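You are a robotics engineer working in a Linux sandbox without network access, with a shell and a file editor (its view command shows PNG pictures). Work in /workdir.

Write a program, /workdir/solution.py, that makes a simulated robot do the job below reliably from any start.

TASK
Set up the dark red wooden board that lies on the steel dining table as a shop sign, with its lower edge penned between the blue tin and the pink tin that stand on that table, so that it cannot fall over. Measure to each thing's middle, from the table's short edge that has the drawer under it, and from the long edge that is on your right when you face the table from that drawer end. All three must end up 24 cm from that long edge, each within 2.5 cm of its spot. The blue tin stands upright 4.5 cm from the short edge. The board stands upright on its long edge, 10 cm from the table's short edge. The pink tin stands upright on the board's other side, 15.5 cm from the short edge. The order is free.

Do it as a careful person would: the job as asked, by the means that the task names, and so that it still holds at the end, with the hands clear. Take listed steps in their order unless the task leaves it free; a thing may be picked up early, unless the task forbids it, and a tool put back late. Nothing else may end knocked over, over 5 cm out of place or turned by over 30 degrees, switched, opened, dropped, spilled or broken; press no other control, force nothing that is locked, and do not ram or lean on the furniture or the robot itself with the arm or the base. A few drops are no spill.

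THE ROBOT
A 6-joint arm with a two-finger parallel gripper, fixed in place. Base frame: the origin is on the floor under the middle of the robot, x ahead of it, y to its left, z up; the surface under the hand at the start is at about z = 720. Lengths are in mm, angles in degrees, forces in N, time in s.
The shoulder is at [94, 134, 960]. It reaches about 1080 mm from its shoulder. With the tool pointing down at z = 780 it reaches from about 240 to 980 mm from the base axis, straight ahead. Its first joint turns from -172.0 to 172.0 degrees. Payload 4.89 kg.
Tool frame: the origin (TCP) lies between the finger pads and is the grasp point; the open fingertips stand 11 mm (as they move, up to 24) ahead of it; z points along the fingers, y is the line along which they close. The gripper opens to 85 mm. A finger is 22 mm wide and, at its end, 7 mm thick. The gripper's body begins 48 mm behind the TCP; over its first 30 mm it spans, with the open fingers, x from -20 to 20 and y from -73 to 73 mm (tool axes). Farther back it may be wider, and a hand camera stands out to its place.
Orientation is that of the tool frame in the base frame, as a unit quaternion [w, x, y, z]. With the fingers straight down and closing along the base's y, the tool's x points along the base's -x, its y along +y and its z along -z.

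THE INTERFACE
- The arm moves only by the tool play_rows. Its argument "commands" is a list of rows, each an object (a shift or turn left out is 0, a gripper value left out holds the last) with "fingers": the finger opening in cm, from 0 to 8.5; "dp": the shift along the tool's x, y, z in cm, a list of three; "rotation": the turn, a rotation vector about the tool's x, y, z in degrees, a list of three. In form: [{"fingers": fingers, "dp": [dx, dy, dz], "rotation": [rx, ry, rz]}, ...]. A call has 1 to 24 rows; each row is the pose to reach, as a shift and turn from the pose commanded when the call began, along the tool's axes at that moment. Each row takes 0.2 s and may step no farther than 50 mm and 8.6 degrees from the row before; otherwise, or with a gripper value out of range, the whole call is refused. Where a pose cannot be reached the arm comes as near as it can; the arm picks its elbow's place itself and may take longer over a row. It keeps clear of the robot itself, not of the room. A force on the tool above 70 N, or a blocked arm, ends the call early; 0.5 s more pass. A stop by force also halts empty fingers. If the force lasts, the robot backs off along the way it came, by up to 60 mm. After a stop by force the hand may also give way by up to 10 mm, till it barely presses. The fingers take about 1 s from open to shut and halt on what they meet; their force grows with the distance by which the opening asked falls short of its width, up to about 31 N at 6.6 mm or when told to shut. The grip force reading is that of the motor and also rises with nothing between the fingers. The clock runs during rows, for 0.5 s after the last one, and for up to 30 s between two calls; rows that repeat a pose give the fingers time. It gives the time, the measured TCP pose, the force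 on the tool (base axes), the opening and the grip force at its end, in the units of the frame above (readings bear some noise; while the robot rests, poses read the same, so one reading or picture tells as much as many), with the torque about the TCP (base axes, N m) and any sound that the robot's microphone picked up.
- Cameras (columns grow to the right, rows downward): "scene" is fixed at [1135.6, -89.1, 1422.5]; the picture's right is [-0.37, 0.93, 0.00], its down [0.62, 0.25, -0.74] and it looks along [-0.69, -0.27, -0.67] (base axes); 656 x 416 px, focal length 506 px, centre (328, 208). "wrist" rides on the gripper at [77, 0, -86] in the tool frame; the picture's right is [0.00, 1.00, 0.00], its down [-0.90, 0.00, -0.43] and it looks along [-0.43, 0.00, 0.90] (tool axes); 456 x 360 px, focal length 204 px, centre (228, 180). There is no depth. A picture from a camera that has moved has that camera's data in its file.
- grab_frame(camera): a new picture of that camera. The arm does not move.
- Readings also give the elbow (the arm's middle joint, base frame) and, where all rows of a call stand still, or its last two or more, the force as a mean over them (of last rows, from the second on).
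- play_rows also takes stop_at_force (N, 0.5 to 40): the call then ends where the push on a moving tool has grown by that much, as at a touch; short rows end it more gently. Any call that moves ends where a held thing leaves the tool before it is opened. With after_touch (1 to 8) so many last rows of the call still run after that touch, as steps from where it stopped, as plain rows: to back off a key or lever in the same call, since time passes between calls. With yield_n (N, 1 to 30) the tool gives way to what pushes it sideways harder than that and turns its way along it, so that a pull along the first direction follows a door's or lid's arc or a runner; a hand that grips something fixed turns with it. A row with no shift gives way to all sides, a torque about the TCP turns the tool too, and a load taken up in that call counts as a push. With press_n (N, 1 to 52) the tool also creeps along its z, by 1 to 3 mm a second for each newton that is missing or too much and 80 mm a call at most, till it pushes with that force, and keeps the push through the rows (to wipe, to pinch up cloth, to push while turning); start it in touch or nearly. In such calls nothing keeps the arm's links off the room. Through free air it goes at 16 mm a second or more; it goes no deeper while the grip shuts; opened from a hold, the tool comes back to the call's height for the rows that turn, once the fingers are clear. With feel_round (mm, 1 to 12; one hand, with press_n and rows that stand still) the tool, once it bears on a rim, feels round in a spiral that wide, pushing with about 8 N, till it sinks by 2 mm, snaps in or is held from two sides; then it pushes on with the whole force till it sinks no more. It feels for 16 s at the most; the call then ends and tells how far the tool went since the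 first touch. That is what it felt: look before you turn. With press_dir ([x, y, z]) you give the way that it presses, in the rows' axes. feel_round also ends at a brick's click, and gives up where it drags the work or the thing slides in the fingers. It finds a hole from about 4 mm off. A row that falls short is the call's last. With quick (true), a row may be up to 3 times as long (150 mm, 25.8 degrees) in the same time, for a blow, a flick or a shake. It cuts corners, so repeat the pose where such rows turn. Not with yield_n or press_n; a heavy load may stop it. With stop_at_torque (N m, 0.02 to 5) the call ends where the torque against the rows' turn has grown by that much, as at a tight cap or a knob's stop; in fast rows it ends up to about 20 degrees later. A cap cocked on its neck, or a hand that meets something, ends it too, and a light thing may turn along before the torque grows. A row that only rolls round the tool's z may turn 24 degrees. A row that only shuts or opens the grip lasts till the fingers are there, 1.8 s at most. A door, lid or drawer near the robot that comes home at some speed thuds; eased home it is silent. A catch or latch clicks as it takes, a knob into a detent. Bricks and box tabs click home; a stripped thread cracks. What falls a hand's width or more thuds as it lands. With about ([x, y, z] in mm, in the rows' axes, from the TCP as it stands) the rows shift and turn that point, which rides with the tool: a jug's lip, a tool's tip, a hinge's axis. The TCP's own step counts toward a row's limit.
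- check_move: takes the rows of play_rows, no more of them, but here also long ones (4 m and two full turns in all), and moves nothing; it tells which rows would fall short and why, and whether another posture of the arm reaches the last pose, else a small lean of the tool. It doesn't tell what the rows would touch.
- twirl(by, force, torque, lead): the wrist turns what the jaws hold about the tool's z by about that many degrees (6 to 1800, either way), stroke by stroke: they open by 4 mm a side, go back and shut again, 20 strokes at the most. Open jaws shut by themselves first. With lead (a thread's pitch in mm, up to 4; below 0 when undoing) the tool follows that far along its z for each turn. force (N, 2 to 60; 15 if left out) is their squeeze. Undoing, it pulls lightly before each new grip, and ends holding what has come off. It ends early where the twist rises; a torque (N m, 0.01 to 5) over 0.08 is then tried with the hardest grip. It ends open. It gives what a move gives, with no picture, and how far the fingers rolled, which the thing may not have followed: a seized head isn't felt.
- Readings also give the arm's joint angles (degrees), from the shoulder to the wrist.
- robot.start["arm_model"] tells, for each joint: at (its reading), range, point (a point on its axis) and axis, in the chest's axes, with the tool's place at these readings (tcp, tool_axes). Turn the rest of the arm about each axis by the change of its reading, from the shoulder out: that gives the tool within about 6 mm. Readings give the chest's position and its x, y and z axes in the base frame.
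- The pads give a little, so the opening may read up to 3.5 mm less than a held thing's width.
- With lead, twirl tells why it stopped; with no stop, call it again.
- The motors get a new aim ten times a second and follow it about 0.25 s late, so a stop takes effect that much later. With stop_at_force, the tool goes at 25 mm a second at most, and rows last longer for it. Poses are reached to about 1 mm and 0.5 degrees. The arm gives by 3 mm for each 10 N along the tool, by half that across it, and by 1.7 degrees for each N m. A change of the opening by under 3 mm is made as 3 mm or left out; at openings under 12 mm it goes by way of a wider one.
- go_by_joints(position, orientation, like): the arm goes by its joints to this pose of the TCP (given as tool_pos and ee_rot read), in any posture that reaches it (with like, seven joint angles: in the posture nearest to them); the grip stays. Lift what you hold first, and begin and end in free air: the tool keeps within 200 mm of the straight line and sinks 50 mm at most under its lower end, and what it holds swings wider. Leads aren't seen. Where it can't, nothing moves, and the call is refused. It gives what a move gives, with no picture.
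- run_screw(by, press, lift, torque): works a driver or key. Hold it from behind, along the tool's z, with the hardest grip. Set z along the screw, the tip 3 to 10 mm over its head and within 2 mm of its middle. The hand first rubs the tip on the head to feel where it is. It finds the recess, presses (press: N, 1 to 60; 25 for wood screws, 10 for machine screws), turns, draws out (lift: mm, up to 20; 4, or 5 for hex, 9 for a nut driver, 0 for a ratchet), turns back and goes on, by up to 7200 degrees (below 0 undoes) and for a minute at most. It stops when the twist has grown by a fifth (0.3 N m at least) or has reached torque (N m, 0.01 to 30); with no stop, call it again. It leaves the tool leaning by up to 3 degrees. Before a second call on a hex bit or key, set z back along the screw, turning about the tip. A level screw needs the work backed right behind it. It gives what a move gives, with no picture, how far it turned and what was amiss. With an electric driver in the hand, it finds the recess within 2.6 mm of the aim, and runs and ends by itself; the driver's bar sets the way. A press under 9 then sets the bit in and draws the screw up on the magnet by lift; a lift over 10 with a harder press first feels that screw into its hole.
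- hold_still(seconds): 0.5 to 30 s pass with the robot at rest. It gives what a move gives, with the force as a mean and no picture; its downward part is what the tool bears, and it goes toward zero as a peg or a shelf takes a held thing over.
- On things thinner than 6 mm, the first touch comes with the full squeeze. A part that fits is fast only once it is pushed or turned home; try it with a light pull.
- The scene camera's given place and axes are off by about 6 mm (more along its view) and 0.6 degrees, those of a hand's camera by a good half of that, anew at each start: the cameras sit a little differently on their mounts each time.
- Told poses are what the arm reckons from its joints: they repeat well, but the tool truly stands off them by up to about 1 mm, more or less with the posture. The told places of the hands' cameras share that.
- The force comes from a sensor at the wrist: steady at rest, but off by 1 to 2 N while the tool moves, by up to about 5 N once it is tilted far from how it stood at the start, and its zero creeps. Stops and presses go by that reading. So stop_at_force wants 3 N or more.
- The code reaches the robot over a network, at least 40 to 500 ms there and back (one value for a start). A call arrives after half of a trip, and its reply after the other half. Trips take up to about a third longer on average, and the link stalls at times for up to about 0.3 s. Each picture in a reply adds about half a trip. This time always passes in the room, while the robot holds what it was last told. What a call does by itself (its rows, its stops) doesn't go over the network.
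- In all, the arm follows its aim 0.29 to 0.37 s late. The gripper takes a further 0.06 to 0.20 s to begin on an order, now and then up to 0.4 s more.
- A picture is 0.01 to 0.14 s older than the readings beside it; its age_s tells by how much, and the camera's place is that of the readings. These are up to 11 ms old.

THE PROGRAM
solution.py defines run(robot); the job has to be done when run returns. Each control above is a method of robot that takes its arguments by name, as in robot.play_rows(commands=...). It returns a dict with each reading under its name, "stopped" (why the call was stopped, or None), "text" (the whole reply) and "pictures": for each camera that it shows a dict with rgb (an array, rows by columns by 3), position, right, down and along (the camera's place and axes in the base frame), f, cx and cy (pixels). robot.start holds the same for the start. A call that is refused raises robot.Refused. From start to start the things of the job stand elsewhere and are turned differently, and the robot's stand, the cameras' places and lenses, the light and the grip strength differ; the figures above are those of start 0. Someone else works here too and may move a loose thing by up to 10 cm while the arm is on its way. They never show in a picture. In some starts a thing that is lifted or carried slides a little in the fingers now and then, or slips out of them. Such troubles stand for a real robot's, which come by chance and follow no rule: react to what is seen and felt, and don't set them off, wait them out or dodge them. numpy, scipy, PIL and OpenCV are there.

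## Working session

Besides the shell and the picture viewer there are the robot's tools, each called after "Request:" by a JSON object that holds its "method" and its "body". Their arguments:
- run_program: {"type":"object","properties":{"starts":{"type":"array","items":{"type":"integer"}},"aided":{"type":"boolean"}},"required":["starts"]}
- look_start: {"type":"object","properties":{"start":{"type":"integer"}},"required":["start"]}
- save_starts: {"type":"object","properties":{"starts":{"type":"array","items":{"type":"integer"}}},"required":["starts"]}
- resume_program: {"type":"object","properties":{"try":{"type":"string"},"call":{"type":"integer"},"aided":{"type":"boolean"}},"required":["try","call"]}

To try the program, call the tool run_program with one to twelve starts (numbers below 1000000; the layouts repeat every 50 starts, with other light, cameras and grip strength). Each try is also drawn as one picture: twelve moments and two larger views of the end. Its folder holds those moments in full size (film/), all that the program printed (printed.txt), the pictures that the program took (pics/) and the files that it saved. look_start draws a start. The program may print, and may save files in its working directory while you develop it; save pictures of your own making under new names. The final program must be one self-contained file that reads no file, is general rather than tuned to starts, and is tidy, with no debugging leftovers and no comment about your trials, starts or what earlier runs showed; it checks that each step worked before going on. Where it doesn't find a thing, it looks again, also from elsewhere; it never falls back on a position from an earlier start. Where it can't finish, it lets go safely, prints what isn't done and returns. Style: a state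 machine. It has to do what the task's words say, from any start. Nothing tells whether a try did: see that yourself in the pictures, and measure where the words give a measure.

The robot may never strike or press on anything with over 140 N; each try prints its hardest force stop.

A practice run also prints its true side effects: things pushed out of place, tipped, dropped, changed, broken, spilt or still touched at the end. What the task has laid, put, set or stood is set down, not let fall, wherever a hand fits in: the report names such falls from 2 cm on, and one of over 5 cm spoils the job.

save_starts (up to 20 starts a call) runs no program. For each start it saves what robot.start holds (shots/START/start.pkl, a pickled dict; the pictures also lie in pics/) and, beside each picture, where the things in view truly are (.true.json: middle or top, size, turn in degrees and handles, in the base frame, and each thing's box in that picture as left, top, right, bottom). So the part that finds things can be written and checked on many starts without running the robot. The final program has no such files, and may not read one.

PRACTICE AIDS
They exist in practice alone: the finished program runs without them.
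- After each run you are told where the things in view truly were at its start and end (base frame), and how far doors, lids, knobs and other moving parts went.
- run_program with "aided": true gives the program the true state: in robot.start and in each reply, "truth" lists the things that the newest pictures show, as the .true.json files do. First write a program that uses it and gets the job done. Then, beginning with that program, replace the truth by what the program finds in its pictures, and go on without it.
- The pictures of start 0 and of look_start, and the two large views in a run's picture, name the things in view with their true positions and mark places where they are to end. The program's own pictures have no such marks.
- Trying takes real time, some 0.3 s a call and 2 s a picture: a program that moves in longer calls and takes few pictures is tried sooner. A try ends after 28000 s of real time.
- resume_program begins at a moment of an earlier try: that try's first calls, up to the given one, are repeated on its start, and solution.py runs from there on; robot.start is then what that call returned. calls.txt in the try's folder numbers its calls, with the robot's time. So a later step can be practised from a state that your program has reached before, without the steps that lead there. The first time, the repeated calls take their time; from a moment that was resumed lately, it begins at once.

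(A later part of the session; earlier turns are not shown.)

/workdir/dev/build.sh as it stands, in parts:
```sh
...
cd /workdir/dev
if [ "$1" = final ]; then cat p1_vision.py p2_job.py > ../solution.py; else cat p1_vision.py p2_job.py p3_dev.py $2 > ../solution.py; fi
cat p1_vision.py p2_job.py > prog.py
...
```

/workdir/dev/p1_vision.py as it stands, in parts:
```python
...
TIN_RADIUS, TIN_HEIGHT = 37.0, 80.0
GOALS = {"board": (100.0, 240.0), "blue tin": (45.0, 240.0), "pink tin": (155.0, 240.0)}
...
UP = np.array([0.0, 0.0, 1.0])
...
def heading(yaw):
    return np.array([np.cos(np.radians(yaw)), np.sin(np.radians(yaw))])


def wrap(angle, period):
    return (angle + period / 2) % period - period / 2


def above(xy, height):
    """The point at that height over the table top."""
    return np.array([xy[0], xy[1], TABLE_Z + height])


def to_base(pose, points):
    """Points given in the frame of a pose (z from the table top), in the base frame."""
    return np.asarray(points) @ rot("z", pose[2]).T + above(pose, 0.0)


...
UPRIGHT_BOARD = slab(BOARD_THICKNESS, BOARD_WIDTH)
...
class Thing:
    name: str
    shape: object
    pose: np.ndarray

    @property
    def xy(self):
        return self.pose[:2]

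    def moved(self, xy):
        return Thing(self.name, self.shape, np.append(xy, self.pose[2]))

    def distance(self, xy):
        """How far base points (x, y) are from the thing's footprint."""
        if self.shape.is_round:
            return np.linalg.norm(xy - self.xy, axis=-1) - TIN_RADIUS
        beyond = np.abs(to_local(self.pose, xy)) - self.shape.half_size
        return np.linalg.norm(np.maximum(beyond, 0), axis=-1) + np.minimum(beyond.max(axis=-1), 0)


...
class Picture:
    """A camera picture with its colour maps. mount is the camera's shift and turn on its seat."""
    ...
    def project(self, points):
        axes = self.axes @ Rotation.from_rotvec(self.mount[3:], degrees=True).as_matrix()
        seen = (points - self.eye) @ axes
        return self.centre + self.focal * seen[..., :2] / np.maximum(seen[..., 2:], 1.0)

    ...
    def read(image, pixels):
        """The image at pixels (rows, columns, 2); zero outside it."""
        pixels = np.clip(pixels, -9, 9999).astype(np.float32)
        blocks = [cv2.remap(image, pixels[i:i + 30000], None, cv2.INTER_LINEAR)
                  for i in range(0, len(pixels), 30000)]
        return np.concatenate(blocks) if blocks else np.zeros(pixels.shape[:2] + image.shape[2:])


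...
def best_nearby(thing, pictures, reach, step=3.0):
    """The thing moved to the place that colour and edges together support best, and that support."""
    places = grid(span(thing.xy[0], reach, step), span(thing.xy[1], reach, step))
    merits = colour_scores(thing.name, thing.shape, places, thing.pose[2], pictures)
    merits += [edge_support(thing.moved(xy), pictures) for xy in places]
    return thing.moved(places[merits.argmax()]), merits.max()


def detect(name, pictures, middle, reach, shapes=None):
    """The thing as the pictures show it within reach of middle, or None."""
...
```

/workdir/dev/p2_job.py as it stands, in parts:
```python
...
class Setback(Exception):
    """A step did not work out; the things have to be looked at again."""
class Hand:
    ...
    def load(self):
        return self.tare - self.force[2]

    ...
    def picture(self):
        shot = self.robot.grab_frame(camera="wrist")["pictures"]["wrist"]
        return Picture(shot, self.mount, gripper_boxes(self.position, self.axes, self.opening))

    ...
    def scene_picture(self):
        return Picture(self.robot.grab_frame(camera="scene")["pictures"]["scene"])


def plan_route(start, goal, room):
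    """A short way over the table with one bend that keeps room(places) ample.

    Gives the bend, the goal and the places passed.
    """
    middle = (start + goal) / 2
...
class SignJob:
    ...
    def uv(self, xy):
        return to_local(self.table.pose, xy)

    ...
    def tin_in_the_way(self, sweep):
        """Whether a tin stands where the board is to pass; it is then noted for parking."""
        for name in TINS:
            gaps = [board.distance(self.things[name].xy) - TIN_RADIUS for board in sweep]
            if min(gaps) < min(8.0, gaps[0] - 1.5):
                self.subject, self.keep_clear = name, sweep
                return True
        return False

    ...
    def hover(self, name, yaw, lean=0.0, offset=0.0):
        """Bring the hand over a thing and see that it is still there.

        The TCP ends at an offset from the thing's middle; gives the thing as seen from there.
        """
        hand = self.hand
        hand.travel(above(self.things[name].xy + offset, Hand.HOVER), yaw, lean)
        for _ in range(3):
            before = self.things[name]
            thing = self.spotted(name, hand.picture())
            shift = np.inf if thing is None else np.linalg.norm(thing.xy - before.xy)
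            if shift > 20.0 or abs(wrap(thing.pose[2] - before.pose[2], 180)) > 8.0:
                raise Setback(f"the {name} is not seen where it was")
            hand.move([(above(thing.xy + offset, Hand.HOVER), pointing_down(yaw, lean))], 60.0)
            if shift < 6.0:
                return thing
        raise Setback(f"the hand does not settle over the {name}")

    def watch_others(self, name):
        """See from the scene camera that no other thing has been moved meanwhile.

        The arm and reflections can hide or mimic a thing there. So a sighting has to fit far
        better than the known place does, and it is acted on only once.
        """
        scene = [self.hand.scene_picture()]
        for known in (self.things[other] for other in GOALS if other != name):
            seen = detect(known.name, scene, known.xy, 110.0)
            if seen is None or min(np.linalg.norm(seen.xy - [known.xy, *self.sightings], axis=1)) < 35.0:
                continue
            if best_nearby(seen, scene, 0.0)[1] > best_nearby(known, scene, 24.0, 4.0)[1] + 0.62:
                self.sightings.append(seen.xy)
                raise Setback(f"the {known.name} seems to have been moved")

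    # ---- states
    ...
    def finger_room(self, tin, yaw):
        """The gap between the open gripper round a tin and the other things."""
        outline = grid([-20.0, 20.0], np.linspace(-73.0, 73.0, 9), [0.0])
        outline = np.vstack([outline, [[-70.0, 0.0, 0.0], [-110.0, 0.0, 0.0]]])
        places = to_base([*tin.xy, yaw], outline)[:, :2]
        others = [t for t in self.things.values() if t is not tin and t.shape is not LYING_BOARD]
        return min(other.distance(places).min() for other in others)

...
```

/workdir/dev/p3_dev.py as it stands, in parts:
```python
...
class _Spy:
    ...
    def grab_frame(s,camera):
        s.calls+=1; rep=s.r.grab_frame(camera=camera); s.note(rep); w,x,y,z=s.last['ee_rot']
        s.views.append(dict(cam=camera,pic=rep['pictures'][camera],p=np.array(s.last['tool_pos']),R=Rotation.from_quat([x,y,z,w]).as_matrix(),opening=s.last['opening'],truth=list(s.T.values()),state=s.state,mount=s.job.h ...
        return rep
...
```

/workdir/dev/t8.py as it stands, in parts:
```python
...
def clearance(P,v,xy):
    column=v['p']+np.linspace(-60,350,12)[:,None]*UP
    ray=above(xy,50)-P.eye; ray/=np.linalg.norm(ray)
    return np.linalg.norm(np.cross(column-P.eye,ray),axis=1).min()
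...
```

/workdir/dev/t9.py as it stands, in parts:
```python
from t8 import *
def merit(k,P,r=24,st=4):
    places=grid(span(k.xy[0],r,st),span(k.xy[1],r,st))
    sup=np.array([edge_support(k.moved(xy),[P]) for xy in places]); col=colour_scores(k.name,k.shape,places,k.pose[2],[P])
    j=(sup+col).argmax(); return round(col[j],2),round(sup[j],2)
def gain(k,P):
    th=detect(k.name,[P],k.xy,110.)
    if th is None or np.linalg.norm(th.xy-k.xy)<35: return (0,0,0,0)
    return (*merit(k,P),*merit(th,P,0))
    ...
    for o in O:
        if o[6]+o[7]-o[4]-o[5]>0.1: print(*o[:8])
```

View /workdir/pics/t.png

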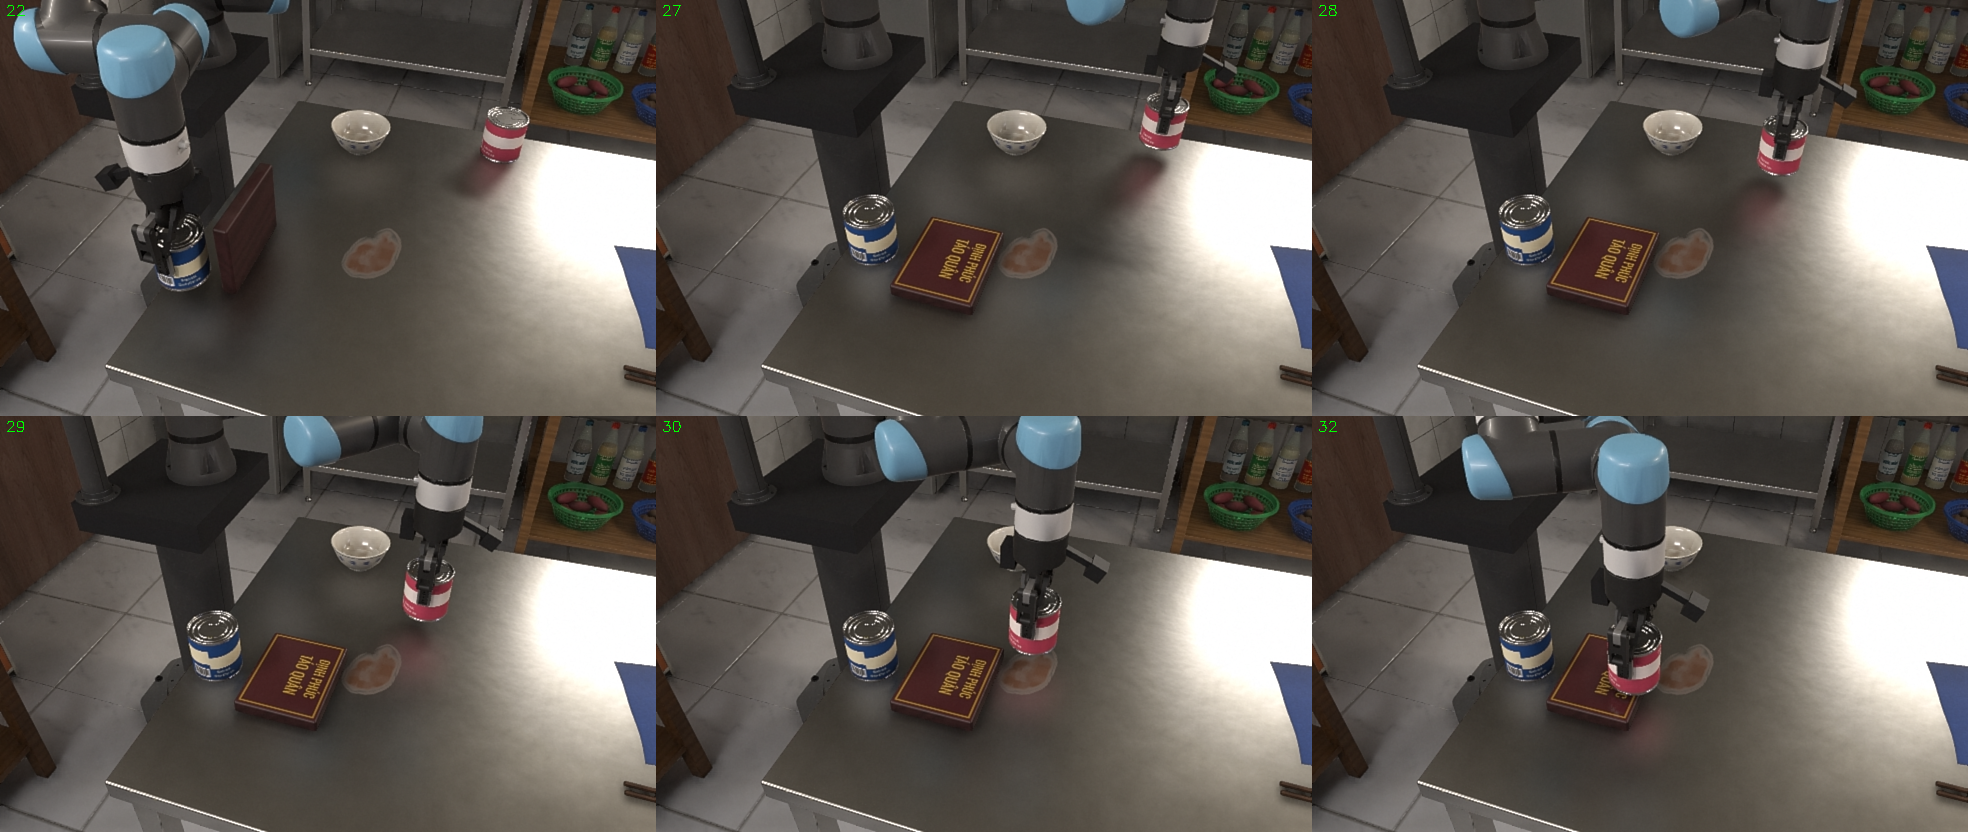

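```bash
cd /workdir/dev && sed -i 's/def merit(k,P,r=24,st=4)/def merit(k,P,r=36,st=4)/; s/if o\[6\]+o\[7\]-o\[4\]-o\[5\]>0.1:/if o[3]>=60 and o[6]+o[7]-o[4]-o[5]>0.1:/' t9.py && time python3 t9.py 013 014; python3 - <<'E'
from t9 import *
L=pickle.load(open('../runs/014_start6/views.pkl','rb'))
for i in (27,28,29,30):
    P=Picture(L[i]['pic']); k=Thing('board',UPRIGHT_BOARD,np.array([380.,-470,0]))
    print(i,clearance(P,L[i],k.xy),gain(k,P))
E
```

```text
board 0 76 false gain [0.   0.38 0.6 ] true gain [0.   0.   0.45 0.87]
board 60 27 false gain [0.   0.04 0.12] true gain [0.37 0.59 0.8  1.1 ]
board 100 30 false gain [0.   0.   0.11] true gain [0.07 0.41 0.56 0.97]
board 140 118 false gain [0.   0.   0.17] true gain [0.08 0.53 0.75 1.06]
blue tin 0 47 false gain [0. 0. 0.] true gain [0. 0. 0. 0.]
blue tin 60 18 false gain [0. 0. 0.] true gain [0. 0. 0. 0.]
blue tin 100 15 false gain [0. 0. 0.] true gain [0.   0.   0.   1.14]
blue tin 140 55 false gain [0. 0. 0.] true gain [0.   0.   0.41 1.34]
pink tin 0 5 false gain [0. 0. 0.] true gain [0.   0.   0.   0.65]
pink tin 60 6 false gain [0. 0. 0.] true gain [0.59 0.85 0.98 1.37]
pink tin 100 3 false gain [0. 0. 0.] true gain [0.71 0.8  0.93 1.18]
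pink tin 140 146 false gain [0. 0. 0.] true gain [0.87 1.05 1.22 1.5 ]
013_start29 40 board 66 0.63 0.52 0.69 0.58
013_start29 47 board 66 0.64 0.55 0.73 0.57
014_start22 16 board 174 0.55 0.59 0.72 0.59
014_start61 26 board 115 0.16 0.95 0.47 0.75
27 513.7617983067192 (np.float64(-0.01), np.float64(0.64), np.float64(0.22), np.float64(0.91))
28 406.91091048030455 (np.float64(-0.01), np.float64(0.62), np.float64(0.23), np.float64(0.91))
29 303.2729795319025 (np.float64(-0.01), np.float64(0.61), np.float64(0.23), np.float64(0.88))
30 201.80514492838202 (np.float64(-0.02), np.float64(0.61), np.float64(0.16), np.float64(0.83))
real	1m43.968s
user	3m16.587s
sys	0m0.764s
```

```bash
cd /workdir/dev && grep -n "SETBACK the fingertips" -B7 ../runs/014_start61/trace.txt ../runs/014_start13/trace.txt | cut -c1-230; python3 - <<'E'
def sub(path,a,b):
    s=open(path).read(); assert s.count(a)==1,(path,a,s.count(a)); open(path,'w').write(s.replace(a,b))
sub('p2_job.py','''        The arm and reflections can hide or mimic a thing there. So a sighting has to fit far
        better than the known place does, and it is acted on only once.
        """
        scene = [self.hand.scene_picture()]
        for known in (self.things[other] for other in GOALS if other != name):
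            seen = detect(known.name, scene, known.xy, 110.0)
            if seen is None or min(np.linalg.norm(seen.xy - [known.xy, *self.sightings], axis=1)) < 35.0:
                continue
            if best_nearby(seen, scene, 0.0)[1] > best_nearby(known, scene, 24.0, 4.0)[1] + 0.62:
                self.sightings.append(seen.xy)
                raise Setback(f"the {known.name} seems to have been moved")
''','''        That camera is coarse, and reflections can mimic a thing. So a sighting has to fit
        clearly better than the known place does, and it is acted on only once.
        """
        scene = self.hand.scene_picture()
        for known in self.things.values():
            if known.name == name or self.hand.hides(known, scene):
                continue
            seen = detect(known.name, [scene], known.xy, 110.0)
            if seen and all(distance(seen.xy, xy) > 35.0 for xy in (known.xy, *self.sightings)):
                _, new_fit = best_nearby(seen, [scene], 0.0)
                _, old_fit = best_nearby(known, [scene], 36.0, 4.0)
                if new_fit > old_fit + 0.35:
                    self.sightings.append(seen.xy)
                    raise Setback(f"the {known.name} seems to have been moved")
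''')
sub('p2_job.py','''        return Picture(self.robot.grab_frame(camera="scene")["pictures"]["scene"])
''','''        return Picture(self.robot.grab_frame(camera="scene")["pictures"]["scene"])

    def hides(self, thing, picture):
        """Whether the hand or the wrist is close to a picture's line of sight to a thing."""
        sight = above(thing.xy, 50.0) - picture.eye
        column = self.position - picture.eye + np.outer(np.linspace(-60.0, 350.0, 12), UP)
        return np.linalg.norm(np.cross(column, sight / np.linalg.norm(sight)), axis=1).min() < 80.0
''')
sub('p1_vision.py','''def above(xy, height):''','''def distance(a, b):
    return np.linalg.norm(a - b, axis=-1)


def above(xy, height):''')
E
grep -n "np.linalg.norm(.* - " p1_vision.py p2_job.py
```

```text
../runs/014_start61/trace.txt-9-9 survey t24.9 [400.2, -604.0, 864.3] F[0.4, 1.1, -0.1] o85.2/0.0 bo[747, -350, 731]-90/90 bl[782, -608, 760]101/0 pi[802, -196, 760]116/0 
../runs/014_start61/trace.txt-10-12 drag_board t30.5 [747.1, -349.2, 832.6] F[0.2, 0.5, -0.5] o85.2/0.1 bo[747, -350, 731]-90/90 bl[782, -608, 760]101/0 pi[802, -196, 760]116/0 
../runs/014_start61/trace.txt-11-   detect board view5  err [ 0.5 -0.9 -0.1]
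../runs/014_start61/trace.txt-12-14 drag_board t32.9 [747.2, -351.4, 835.5] F[0.1, 0.6, -0.1] o85.2/0.0 bo[747, -350, 731]-90/90 bl[782, -608, 760]101/0 pi[802, -196, 760]116/0 
../runs/014_start61/trace.txt-13-   detect blue tin view6  err None
../runs/014_start61/trace.txt-14-   detect pink tin view6  err [-4.8 10.7  0. ]
../runs/014_start61/trace.txt-15-16 drag_board t38.8 [748.2, -351.0, 746.3] F[-0.2, 0.0, 0.3] o85.2/0.1 bo[663, -395, 731]-89/90 bl[782, -608, 760]101/0 pi[802, -196, 760]116/0 
../runs/014_start61/trace.txt:16:   SETBACK the fingertips did not land on the board
--
../runs/014_start13/trace.txt-9-9 survey t22.8 [351.3, -556.4, 863.7] F[0.4, -0.1, 0.3] o85.3/0.0 bo[697, -300, 731]-90/90 bl[700, -550, 760]-90/0 pi[746, -128, 760]-17/0 
../runs/014_start13/trace.txt-10-12 drag_board t27.8 [698.4, -299.8, 835.7] F[0.2, 0.3, 0.3] o85.3/0.1 bo[697, -300, 731]-90/90 bl[700, -550, 760]-90/0 pi[746, -128, 760]-17/0 
../runs/014_start13/trace.txt-11-   detect board view5  err [-0.6 -0.7 -0.3]
../runs/014_start13/trace.txt-12-14 drag_board t29.9 [696.1, -301.4, 835.6] F[0.5, -0.1, -0.1] o85.3/0.0 bo[697, -300, 731]-90/90 bl[700, -550, 760]-90/0 pi[746, -128, 760]-17/0 
../runs/014_start13/trace.txt-13-   detect blue tin view6  err [-23.4 -12.    0. ]
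../runs/014_start13/trace.txt-14-   detect pink tin view6  err [-18.2  -3.6   0. ]
../runs/014_start13/trace.txt-15-16 drag_board t35.5 [695.7, -300.9, 745.4] F[0.4, 0.1, 0.5] o85.3/0.1 bo[794, -281, 731]-88/90 bl[700, -550, 760]-90/0 pi[746, -128, 760]-17/0 
../runs/014_start13/trace.txt:16:   SETBACK the fingertips did not land on the board
p1_vision.py:52:    return np.linalg.norm(a - b, axis=-1)
p1_vision.py:179:            return np.linalg.norm(xy - self.xy, axis=-1) - TIN_RADIUS
p1_vision.py:224:        return 1.2 + 1.5 * self.focal / np.linalg.norm(above(thing.xy, 40.0) - self.eye)
p1_vision.py:302:    contrast = np.linalg.norm(profile[:, 8:] - profile[:, :-8], axis=2)
p1_vision.py:341:        miss = np.linalg.norm(picture.project(to_base(thing.pose, points)) - found, axis=1)
p1_vision.py:385:            step = np.linalg.norm(np.roll(tones, 2, axis=0) - np.roll(tones, -2, axis=0), axis=2)
p2_job.py:77:            if (np.linalg.norm(position - self.position) > 8.0
p2_job.py:136:    lengths = np.linalg.norm(legs[:, -1] - legs[:, 0], axis=-1)
p2_job.py:210:        if thing is None or np.linalg.norm(self.uv(thing.xy) - GOALS[name]) > self.TOLERANCE:
p2_job.py:266:            shift = np.inf if thing is None else np.linalg.norm(thing.xy - before.xy)
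p2_job.py:360:        if thing is None or np.linalg.norm(thing.xy - hand.position[:2]) > 15.0:
p2_job.py:399:            if thing is None or np.linalg.norm(thing.xy - xy) > 20.0 or abs(wrap(thing.pose[2] - yaw, 180)) > 6.0:
p2_job.py:595:        place = places[(np.linalg.norm(places - self.things[name].xy, axis=1) - 20.0 * gaps).argmin()]
```

```bash
cd /workdir && ls shots | wc -l; python3 - <<'E'
import json,glob,numpy as np,pickle,re
rows={}
for d in sorted(glob.glob('shots/*')):
    T={}
    for f in glob.glob(d+'/**/*.true.json',recursive=True):
        j=json.load(open(f)); j=j if isinstance(j,list) else j.get('things',j)
        for t in j: T[t['name']]=t
    s=pickle.load(open(d+'/start.pkl','rb')); am=s['arm_model']
    if 'altar tablet' in T:
        b=np.array(T['altar tablet']['centre'][:2]); 
        j0=am['joints'][0] if 'joints' in am else am[0]
        sh=np.array(j0['point'][:2])
        f=lambda n: (T[n]['centre'][:2],int(np.linalg.norm(T[n]['centre'][:2]-sh))) if n in T else None
        print(d[6:],sh,f('altar tablet'),T['altar tablet']['yaw'],f('sardines tin'),f('lychees tin'))
E
```

```text
30Traceback (most recent call last):
  File "<stdin>", line 11, in <module>
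KeyError: 0
```

```bash
cd /workdir && python3 - <<'E'
import json,glob,numpy as np,pickle,re
s=pickle.load(open('shots/0/start.pkl','rb')); print(s['arm_model'])
for d in sorted(glob.glob('shots/*'),key=lambda d:int(d[6:])):
    T={}
    for f in glob.glob(d+'/**/*.true.json',recursive=True):
        j=json.load(open(f)); j=j if isinstance(j,list) else j.get('things',j)
        for t in j: T[t['name']]=t
    sh=np.array([0,0])
    if 'altar tablet' in T:
        f=lambda n: (T[n]['centre'][:2],int(np.linalg.norm(T[n]['centre'][:2]-sh))) if n in T else None
        print(d[6:],f('altar tablet'),T['altar tablet']['yaw'],f('sardines tin'),f('lychees tin'))
E
```

```text
{'at': [-14.08, 2.78, 0.0, 116.22, 118.94, 89.99, -13.94], 'range': [[-170.0, 170.0], [-95.0, 112.0], [0.0, 0.0], [2.0, 164.0], [-66.0, 273.0], [-170.0, 170.0], [-175.0, 175.0]], 'point': [[60.0, 0.0, 0.0], [93.6, 133.9, 0.0], [93.6, 133.9, 0.0], [81.7, 1.8, 424.5], [414.3, -81.6, 234.4], [445.2, 41.6, 234.4], [542.0, 17.3, 134.3]], 'axis': [[0.0, 0.0, 1.0], [0.2432, 0.97, 0.0], [0.0, 0.0, 0.0], [0.2432, 0.97, 0.0], [-0.2432, -0.97, 0.0], [-0.97, 0.2432, 0.0012], [-0.0011, 0.0005, -1.0]], 'slides': [False, False, False, False, False, False, False], 'tcp': [541.9, 17.4, -7.7], 'tool_axes': [[-1.0, 0.0024, 0.0011], [0.0024, 1.0, 0.0005], [-0.0011, 0.0005, -1.0]]}
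0 ([697.0, -300.0], 758) -90.0 ([720.0, -590.0], 930) ([737.0, -113.0], 745)
1 ([697.0, -350.0], 779) -90.0 ([727.0, -581.0], 930) ([750.0, -79.0], 754)
2 ([697.0, -300.0], 758) -90.0 ([700.0, -467.0], 841) ([755.0, -123.0], 764)
3 ([747.0, -300.0], 804) -90.0 ([760.0, -572.0], 951) ([782.0, -90.0], 787)
4 ([747.0, -350.0], 824) -90.0 ([716.0, -622.0], 948) ([776.0, -189.0], 798)
5 ([747.0, -300.0], 804) -90.0 ([759.0, -609.0], 973) ([777.0, 3.0], 777)
6 ([697.0, -350.0], 779) -90.0 ([694.0, -509.0], 860) ([722.0, -58.0], 724)
7 ([747.0, -400.0], 847) -90.0 ([748.0, -604.0], 961) ([771.0, -254.0], 811)
8 ([697.0, -400.0], 803) -90.0 ([657.0, -623.0], 905) ([716.0, -182.0], 738)
9 ([697.0, -350.0], 779) -90.0 ([690.0, -546.0], 879) ([720.0, -114.0], 728)
10 ([697.0, -350.0], 779) -90.0 ([681.0, -622.0], 922) ([736.0, -70.0], 739)
11 ([747.0, -350.0], 824) -90.0 ([782.0, -608.0], 990) ([802.0, -196.0], 825)
12 ([697.0, -350.0], 779) -90.0 ([713.0, -643.0], 960) ([761.0, -134.0], 772)
13 ([697.0, -300.0], 758) -90.0 ([700.0, -550.0], 890) ([746.0, -128.0], 756)
14 ([697.0, -350.0], 779) -90.0 ([710.0, -660.0], 969) ([744.0, -182.0], 765)
15 ([697.0, -350.0], 779) -90.0 ([680.0, -552.0], 875) ([720.0, -202.0], 747)
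16 ([797.0, -150.0], 810) -90.0 ([817.0, -457.0], 936) ([862.0, 113.0], 869)
17 ([697.0, -400.0], 803) -90.0 ([706.0, -661.0], 967) ([723.0, -256.0], 766)
18 ([697.0, -350.0], 779) -90.0 ([729.0, -536.0], 904) ([773.0, -177.0], 793)
19 ([697.0, -400.0], 803) -90.0 ([706.0, -627.0], 944) ([741.0, -190.0], 764)
20 ([697.0, -350.0], 779) -90.0 ([674.0, -603.0], 904) ([718.0, -142.0], 731)
21 ([747.0, -300.0], 804) -90.0 ([762.0, -601.0], 970) ([780.0, -23.0], 780)
22 ([697.0, -350.0], 779) -90.0 ([723.0, -554.0], 910) ([740.0, -79.0], 744)
23 ([697.0, -300.0], 758) -90.0 ([704.0, -510.0], 869) ([742.0, -26.0], 742)
24 ([697.0, -400.0], 803) -90.0 ([700.0, -650.0], 955) ([723.0, -220.0], 755)
25 ([697.0, -350.0], 779) -90.0 ([725.0, -514.0], 888) ([750.0, -184.0], 772)
26 ([747.0, -300.0], 804) -90.0 ([780.0, -580.0], 972) ([827.0, -91.0], 831)
27 ([697.0, -350.0], 779) -90.0 ([702.0, -589.0], 916) ([740.0, -136.0], 752)
28 ([697.0, -400.0], 803) -90.0 ([692.0, -574.0], 899) ([752.0, -245.0], 790)
29 ([697.0, -300.0], 758) -90.0 ([668.0, -497.0], 832) ([725.0, -106.0], 732)
```

```bash
cd /workdir/dev && python3 - <<'E'
def sub(path,a,b):
    s=open(path).read(); assert s.count(a)==1,(path,a,s.count(a)); open(path,'w').write(s.replace(a,b))
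V,J='p1_vision.py','p2_job.py'
sub(V,'np.linalg.norm(xy - self.xy, axis=-1) - TIN_RADIUS','distance(xy, self.xy) - TIN_RADIUS')
sub(V,'np.linalg.norm(above(thing.xy, 40.0) - self.eye)','distance(above(thing.xy, 40.0), self.eye)')
sub(V,'np.linalg.norm(profile[:, 8:] - profile[:, :-8], axis=2)','distance(profile[:, 8:], profile[:, :-8])')
sub(V,'np.linalg.norm(picture.project(to_base(thing.pose, points)) - found, axis=1)','distance(picture.project(to_base(thing.pose, points)), found)')
sub(V,'np.linalg.norm(np.roll(tones, 2, axis=0) - np.roll(tones, -2, axis=0), axis=2)','distance(np.roll(tones, 2, axis=0), np.roll(tones, -2, axis=0))')
sub(J,'np.linalg.norm(position - self.position) > 8.0','distance(position, self.position) > 8.0')
sub(J,'np.linalg.norm(legs[:, -1] - legs[:, 0], axis=-1)','distance(legs[:, -1], legs[:, 0])')
sub(J,'np.linalg.norm(self.uv(thing.xy) - GOALS[name])','distance(self.uv(thing.xy), GOALS[name])')
sub(J,'np.linalg.norm(thing.xy - hand.position[:2])','distance(thing.xy, hand.xy)')
sub(J,'np.linalg.norm(places - self.things[name].xy, axis=1)','distance(places, self.things[name].xy)')
# Thing.distance -> Thing.gap, to keep it apart from distance()
for p in (V,J):
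    s=open(p).read()
    s=s.replace('def distance(self, xy):','def gap(self, xy):').replace('board.distance(','board.gap(').replace('other.distance(','other.gap(')
    s=s.replace('hand.position[:2]','hand.xy')
    open(p,'w').write(s)
sub(J,'''    @property
    def height(self):''','''    @property
    def xy(self):
        return self.position[:2]

    @property
    def height(self):''')
sub(V,'''    def gap(self, xy):''','''    def is_at(self, xy, yaw, shift, turn):
        """Whether the thing is within that shift and turn of a place and a heading."""
        return distance(self.xy, xy) <= shift and abs(wrap(self.pose[2] - yaw, 180)) <= turn

    def gap(self, xy):''')
sub(J,'''            shift = np.inf if thing is None else np.linalg.norm(thing.xy - before.xy)
            if shift > 20.0 or abs(wrap(thing.pose[2] - before.pose[2], 180)) > 8.0:
''','''            if thing is None or not thing.is_at(before.xy, before.pose[2], 20.0, 8.0):
''')
sub(J,'''            if shift < 6.0:''','''            if distance(thing.xy, before.xy) < 6.0:''')
sub(J,'''            if thing is None or np.linalg.norm(thing.xy - xy) > 20.0 or abs(wrap(thing.pose[2] - yaw, 180)) > 6.0:''','''            if thing is None or not thing.is_at(xy, yaw, 20.0, 6.0):''')
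E
grep -n "\.distance(" p1_vision.py p2_job.py; awk 'length>100{print FILENAME":"FNR":"length": "$0}' p1_vision.py p2_job.py
```

```text
p1_vision.py:248:101:     """For each place, how well the thing's colour fills the shape there and stops at its outline."""
p1_vision.py:263:102:         groups = ((colour, facing * clear * shape.painted), (colour, facing * clear * ~shape.painted),
p1_vision.py:334:107:         matches = [(t, p, match_edges(t, p, reach * p.tolerance(t))) for t, p in product(things, pictures)]
p1_vision.py:351:101:     """The thing moved to the place that colour and edges together support best, and that support."""
p1_vision.py:405:103:     end = first_edge(pictures, np.array([*inside, 0.0]), span(0.0, 15.0, 1.0), span(-40.0, 240.0, 8.0))
p1_vision.py:412:102:     return Thing("table", TableCorner(), np.array([*(foot - side[0] * heading(end[1] + 90)), end[1]]))
p1_vision.py:420:102:         boxes.append(grid([-15, 15], side * np.array([half - 4, half + 16]), [-32, 26 - opening / 8]))
p2_job.py:41:103:         return winding + wrap(np.degrees(np.arctan2(-self.axes[0, 1], self.axes[1, 1])) - winding, 360)
p2_job.py:52:103:                  "rotation": Rotation.from_matrix(self.axes.T @ axes).as_rotvec(degrees=True).tolist()}
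p2_job.py:56:101:         return "would fall short" not in self.robot.check_move(commands=self.rows(waypoints))["text"]
p2_job.py:95:103:         across = [(start + t * (end - start), pointing_down(self.yaw + t * (yaw - self.yaw), t * lean))
p2_job.py:104:102:         return not self.follow([(above(self.position, height), self.axes)], 25.0, stop_at_force=force)
p2_job.py:239:108:         return self.spotted(name, self.hand.picture_from(within_reach(xy), 310.0, yaw), 160.0, SHAPES[name])
p2_job.py:299:104:         rough = detect("board", [Picture(self.robot.start["pictures"]["scene"])], self.WORK_AREA, 520.0)
p2_job.py:303:101:         pictures = [self.hand.picture_from(within_reach(np.array(xy)), *rest) for xy, *rest in views]
p2_job.py:304:102:         seen = [thing for thing in (detect(name, pictures, (x, y), 480.0) for name in GOALS) if thing]
p2_job.py:353:102:             tins = [board.gap(self.things[name].xy - places + board.xy) - TIN_RADIUS for name in TINS]
p2_job.py:406:107:         if not self.spotted("board", hand.picture_from(self.things["board"].xy - 30.0 * back, 260.0, yaw)):
p2_job.py:432:108:             swing = self.hinge_arc(board, skew, tilts, 58.0) + self.hinge_arc(board, skew, tilts[::-1], 0.0)
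p2_job.py:448:101:         goal = Thing("board", LYING_BOARD, np.append(self.spot(*GOALS["board"]), self.table.pose[2]))
p2_job.py:485:111:         sweep = [Thing("board", UPRIGHT_BOARD, board.pose + t * np.append(goal - board.xy, -self.slant(board)))
p2_job.py:527:101:         """The yaw and lean nearest to the wanted ones with room for the fingers and within reach."""
p2_job.py:529:108:         yaws = sorted(self.table.pose[2] + np.arange(-210.0, 61.0, 30.0), key=lambda y: abs(y - wanted_yaw))
p2_job.py:595:113:         places = to_base(self.table.pose, grid(span(290.0, 220.0, 20.0), span(310.0, 250.0, 20.0), [0.0]))[:, :2]
p2_job.py:608:101:         """Carry a tin round the board and stand it against its side, the fingers along the board."""
p2_job.py:614:105:         goal, beside = (to_base(board.pose, [offset + side * gap, along, 0.0])[:2] for gap in (0.0, 8.0))
p2_job.py:619:106:             entry = [offset + 60.0, along] if side > 0 else [offset - 8.0, np.copysign(175.0, lengthwise)]
p2_job.py:620:105:             route, _ = plan_route(hand.xy, to_base(board.pose, [*entry, 0.0])[:2], self.carry_room(name))
```

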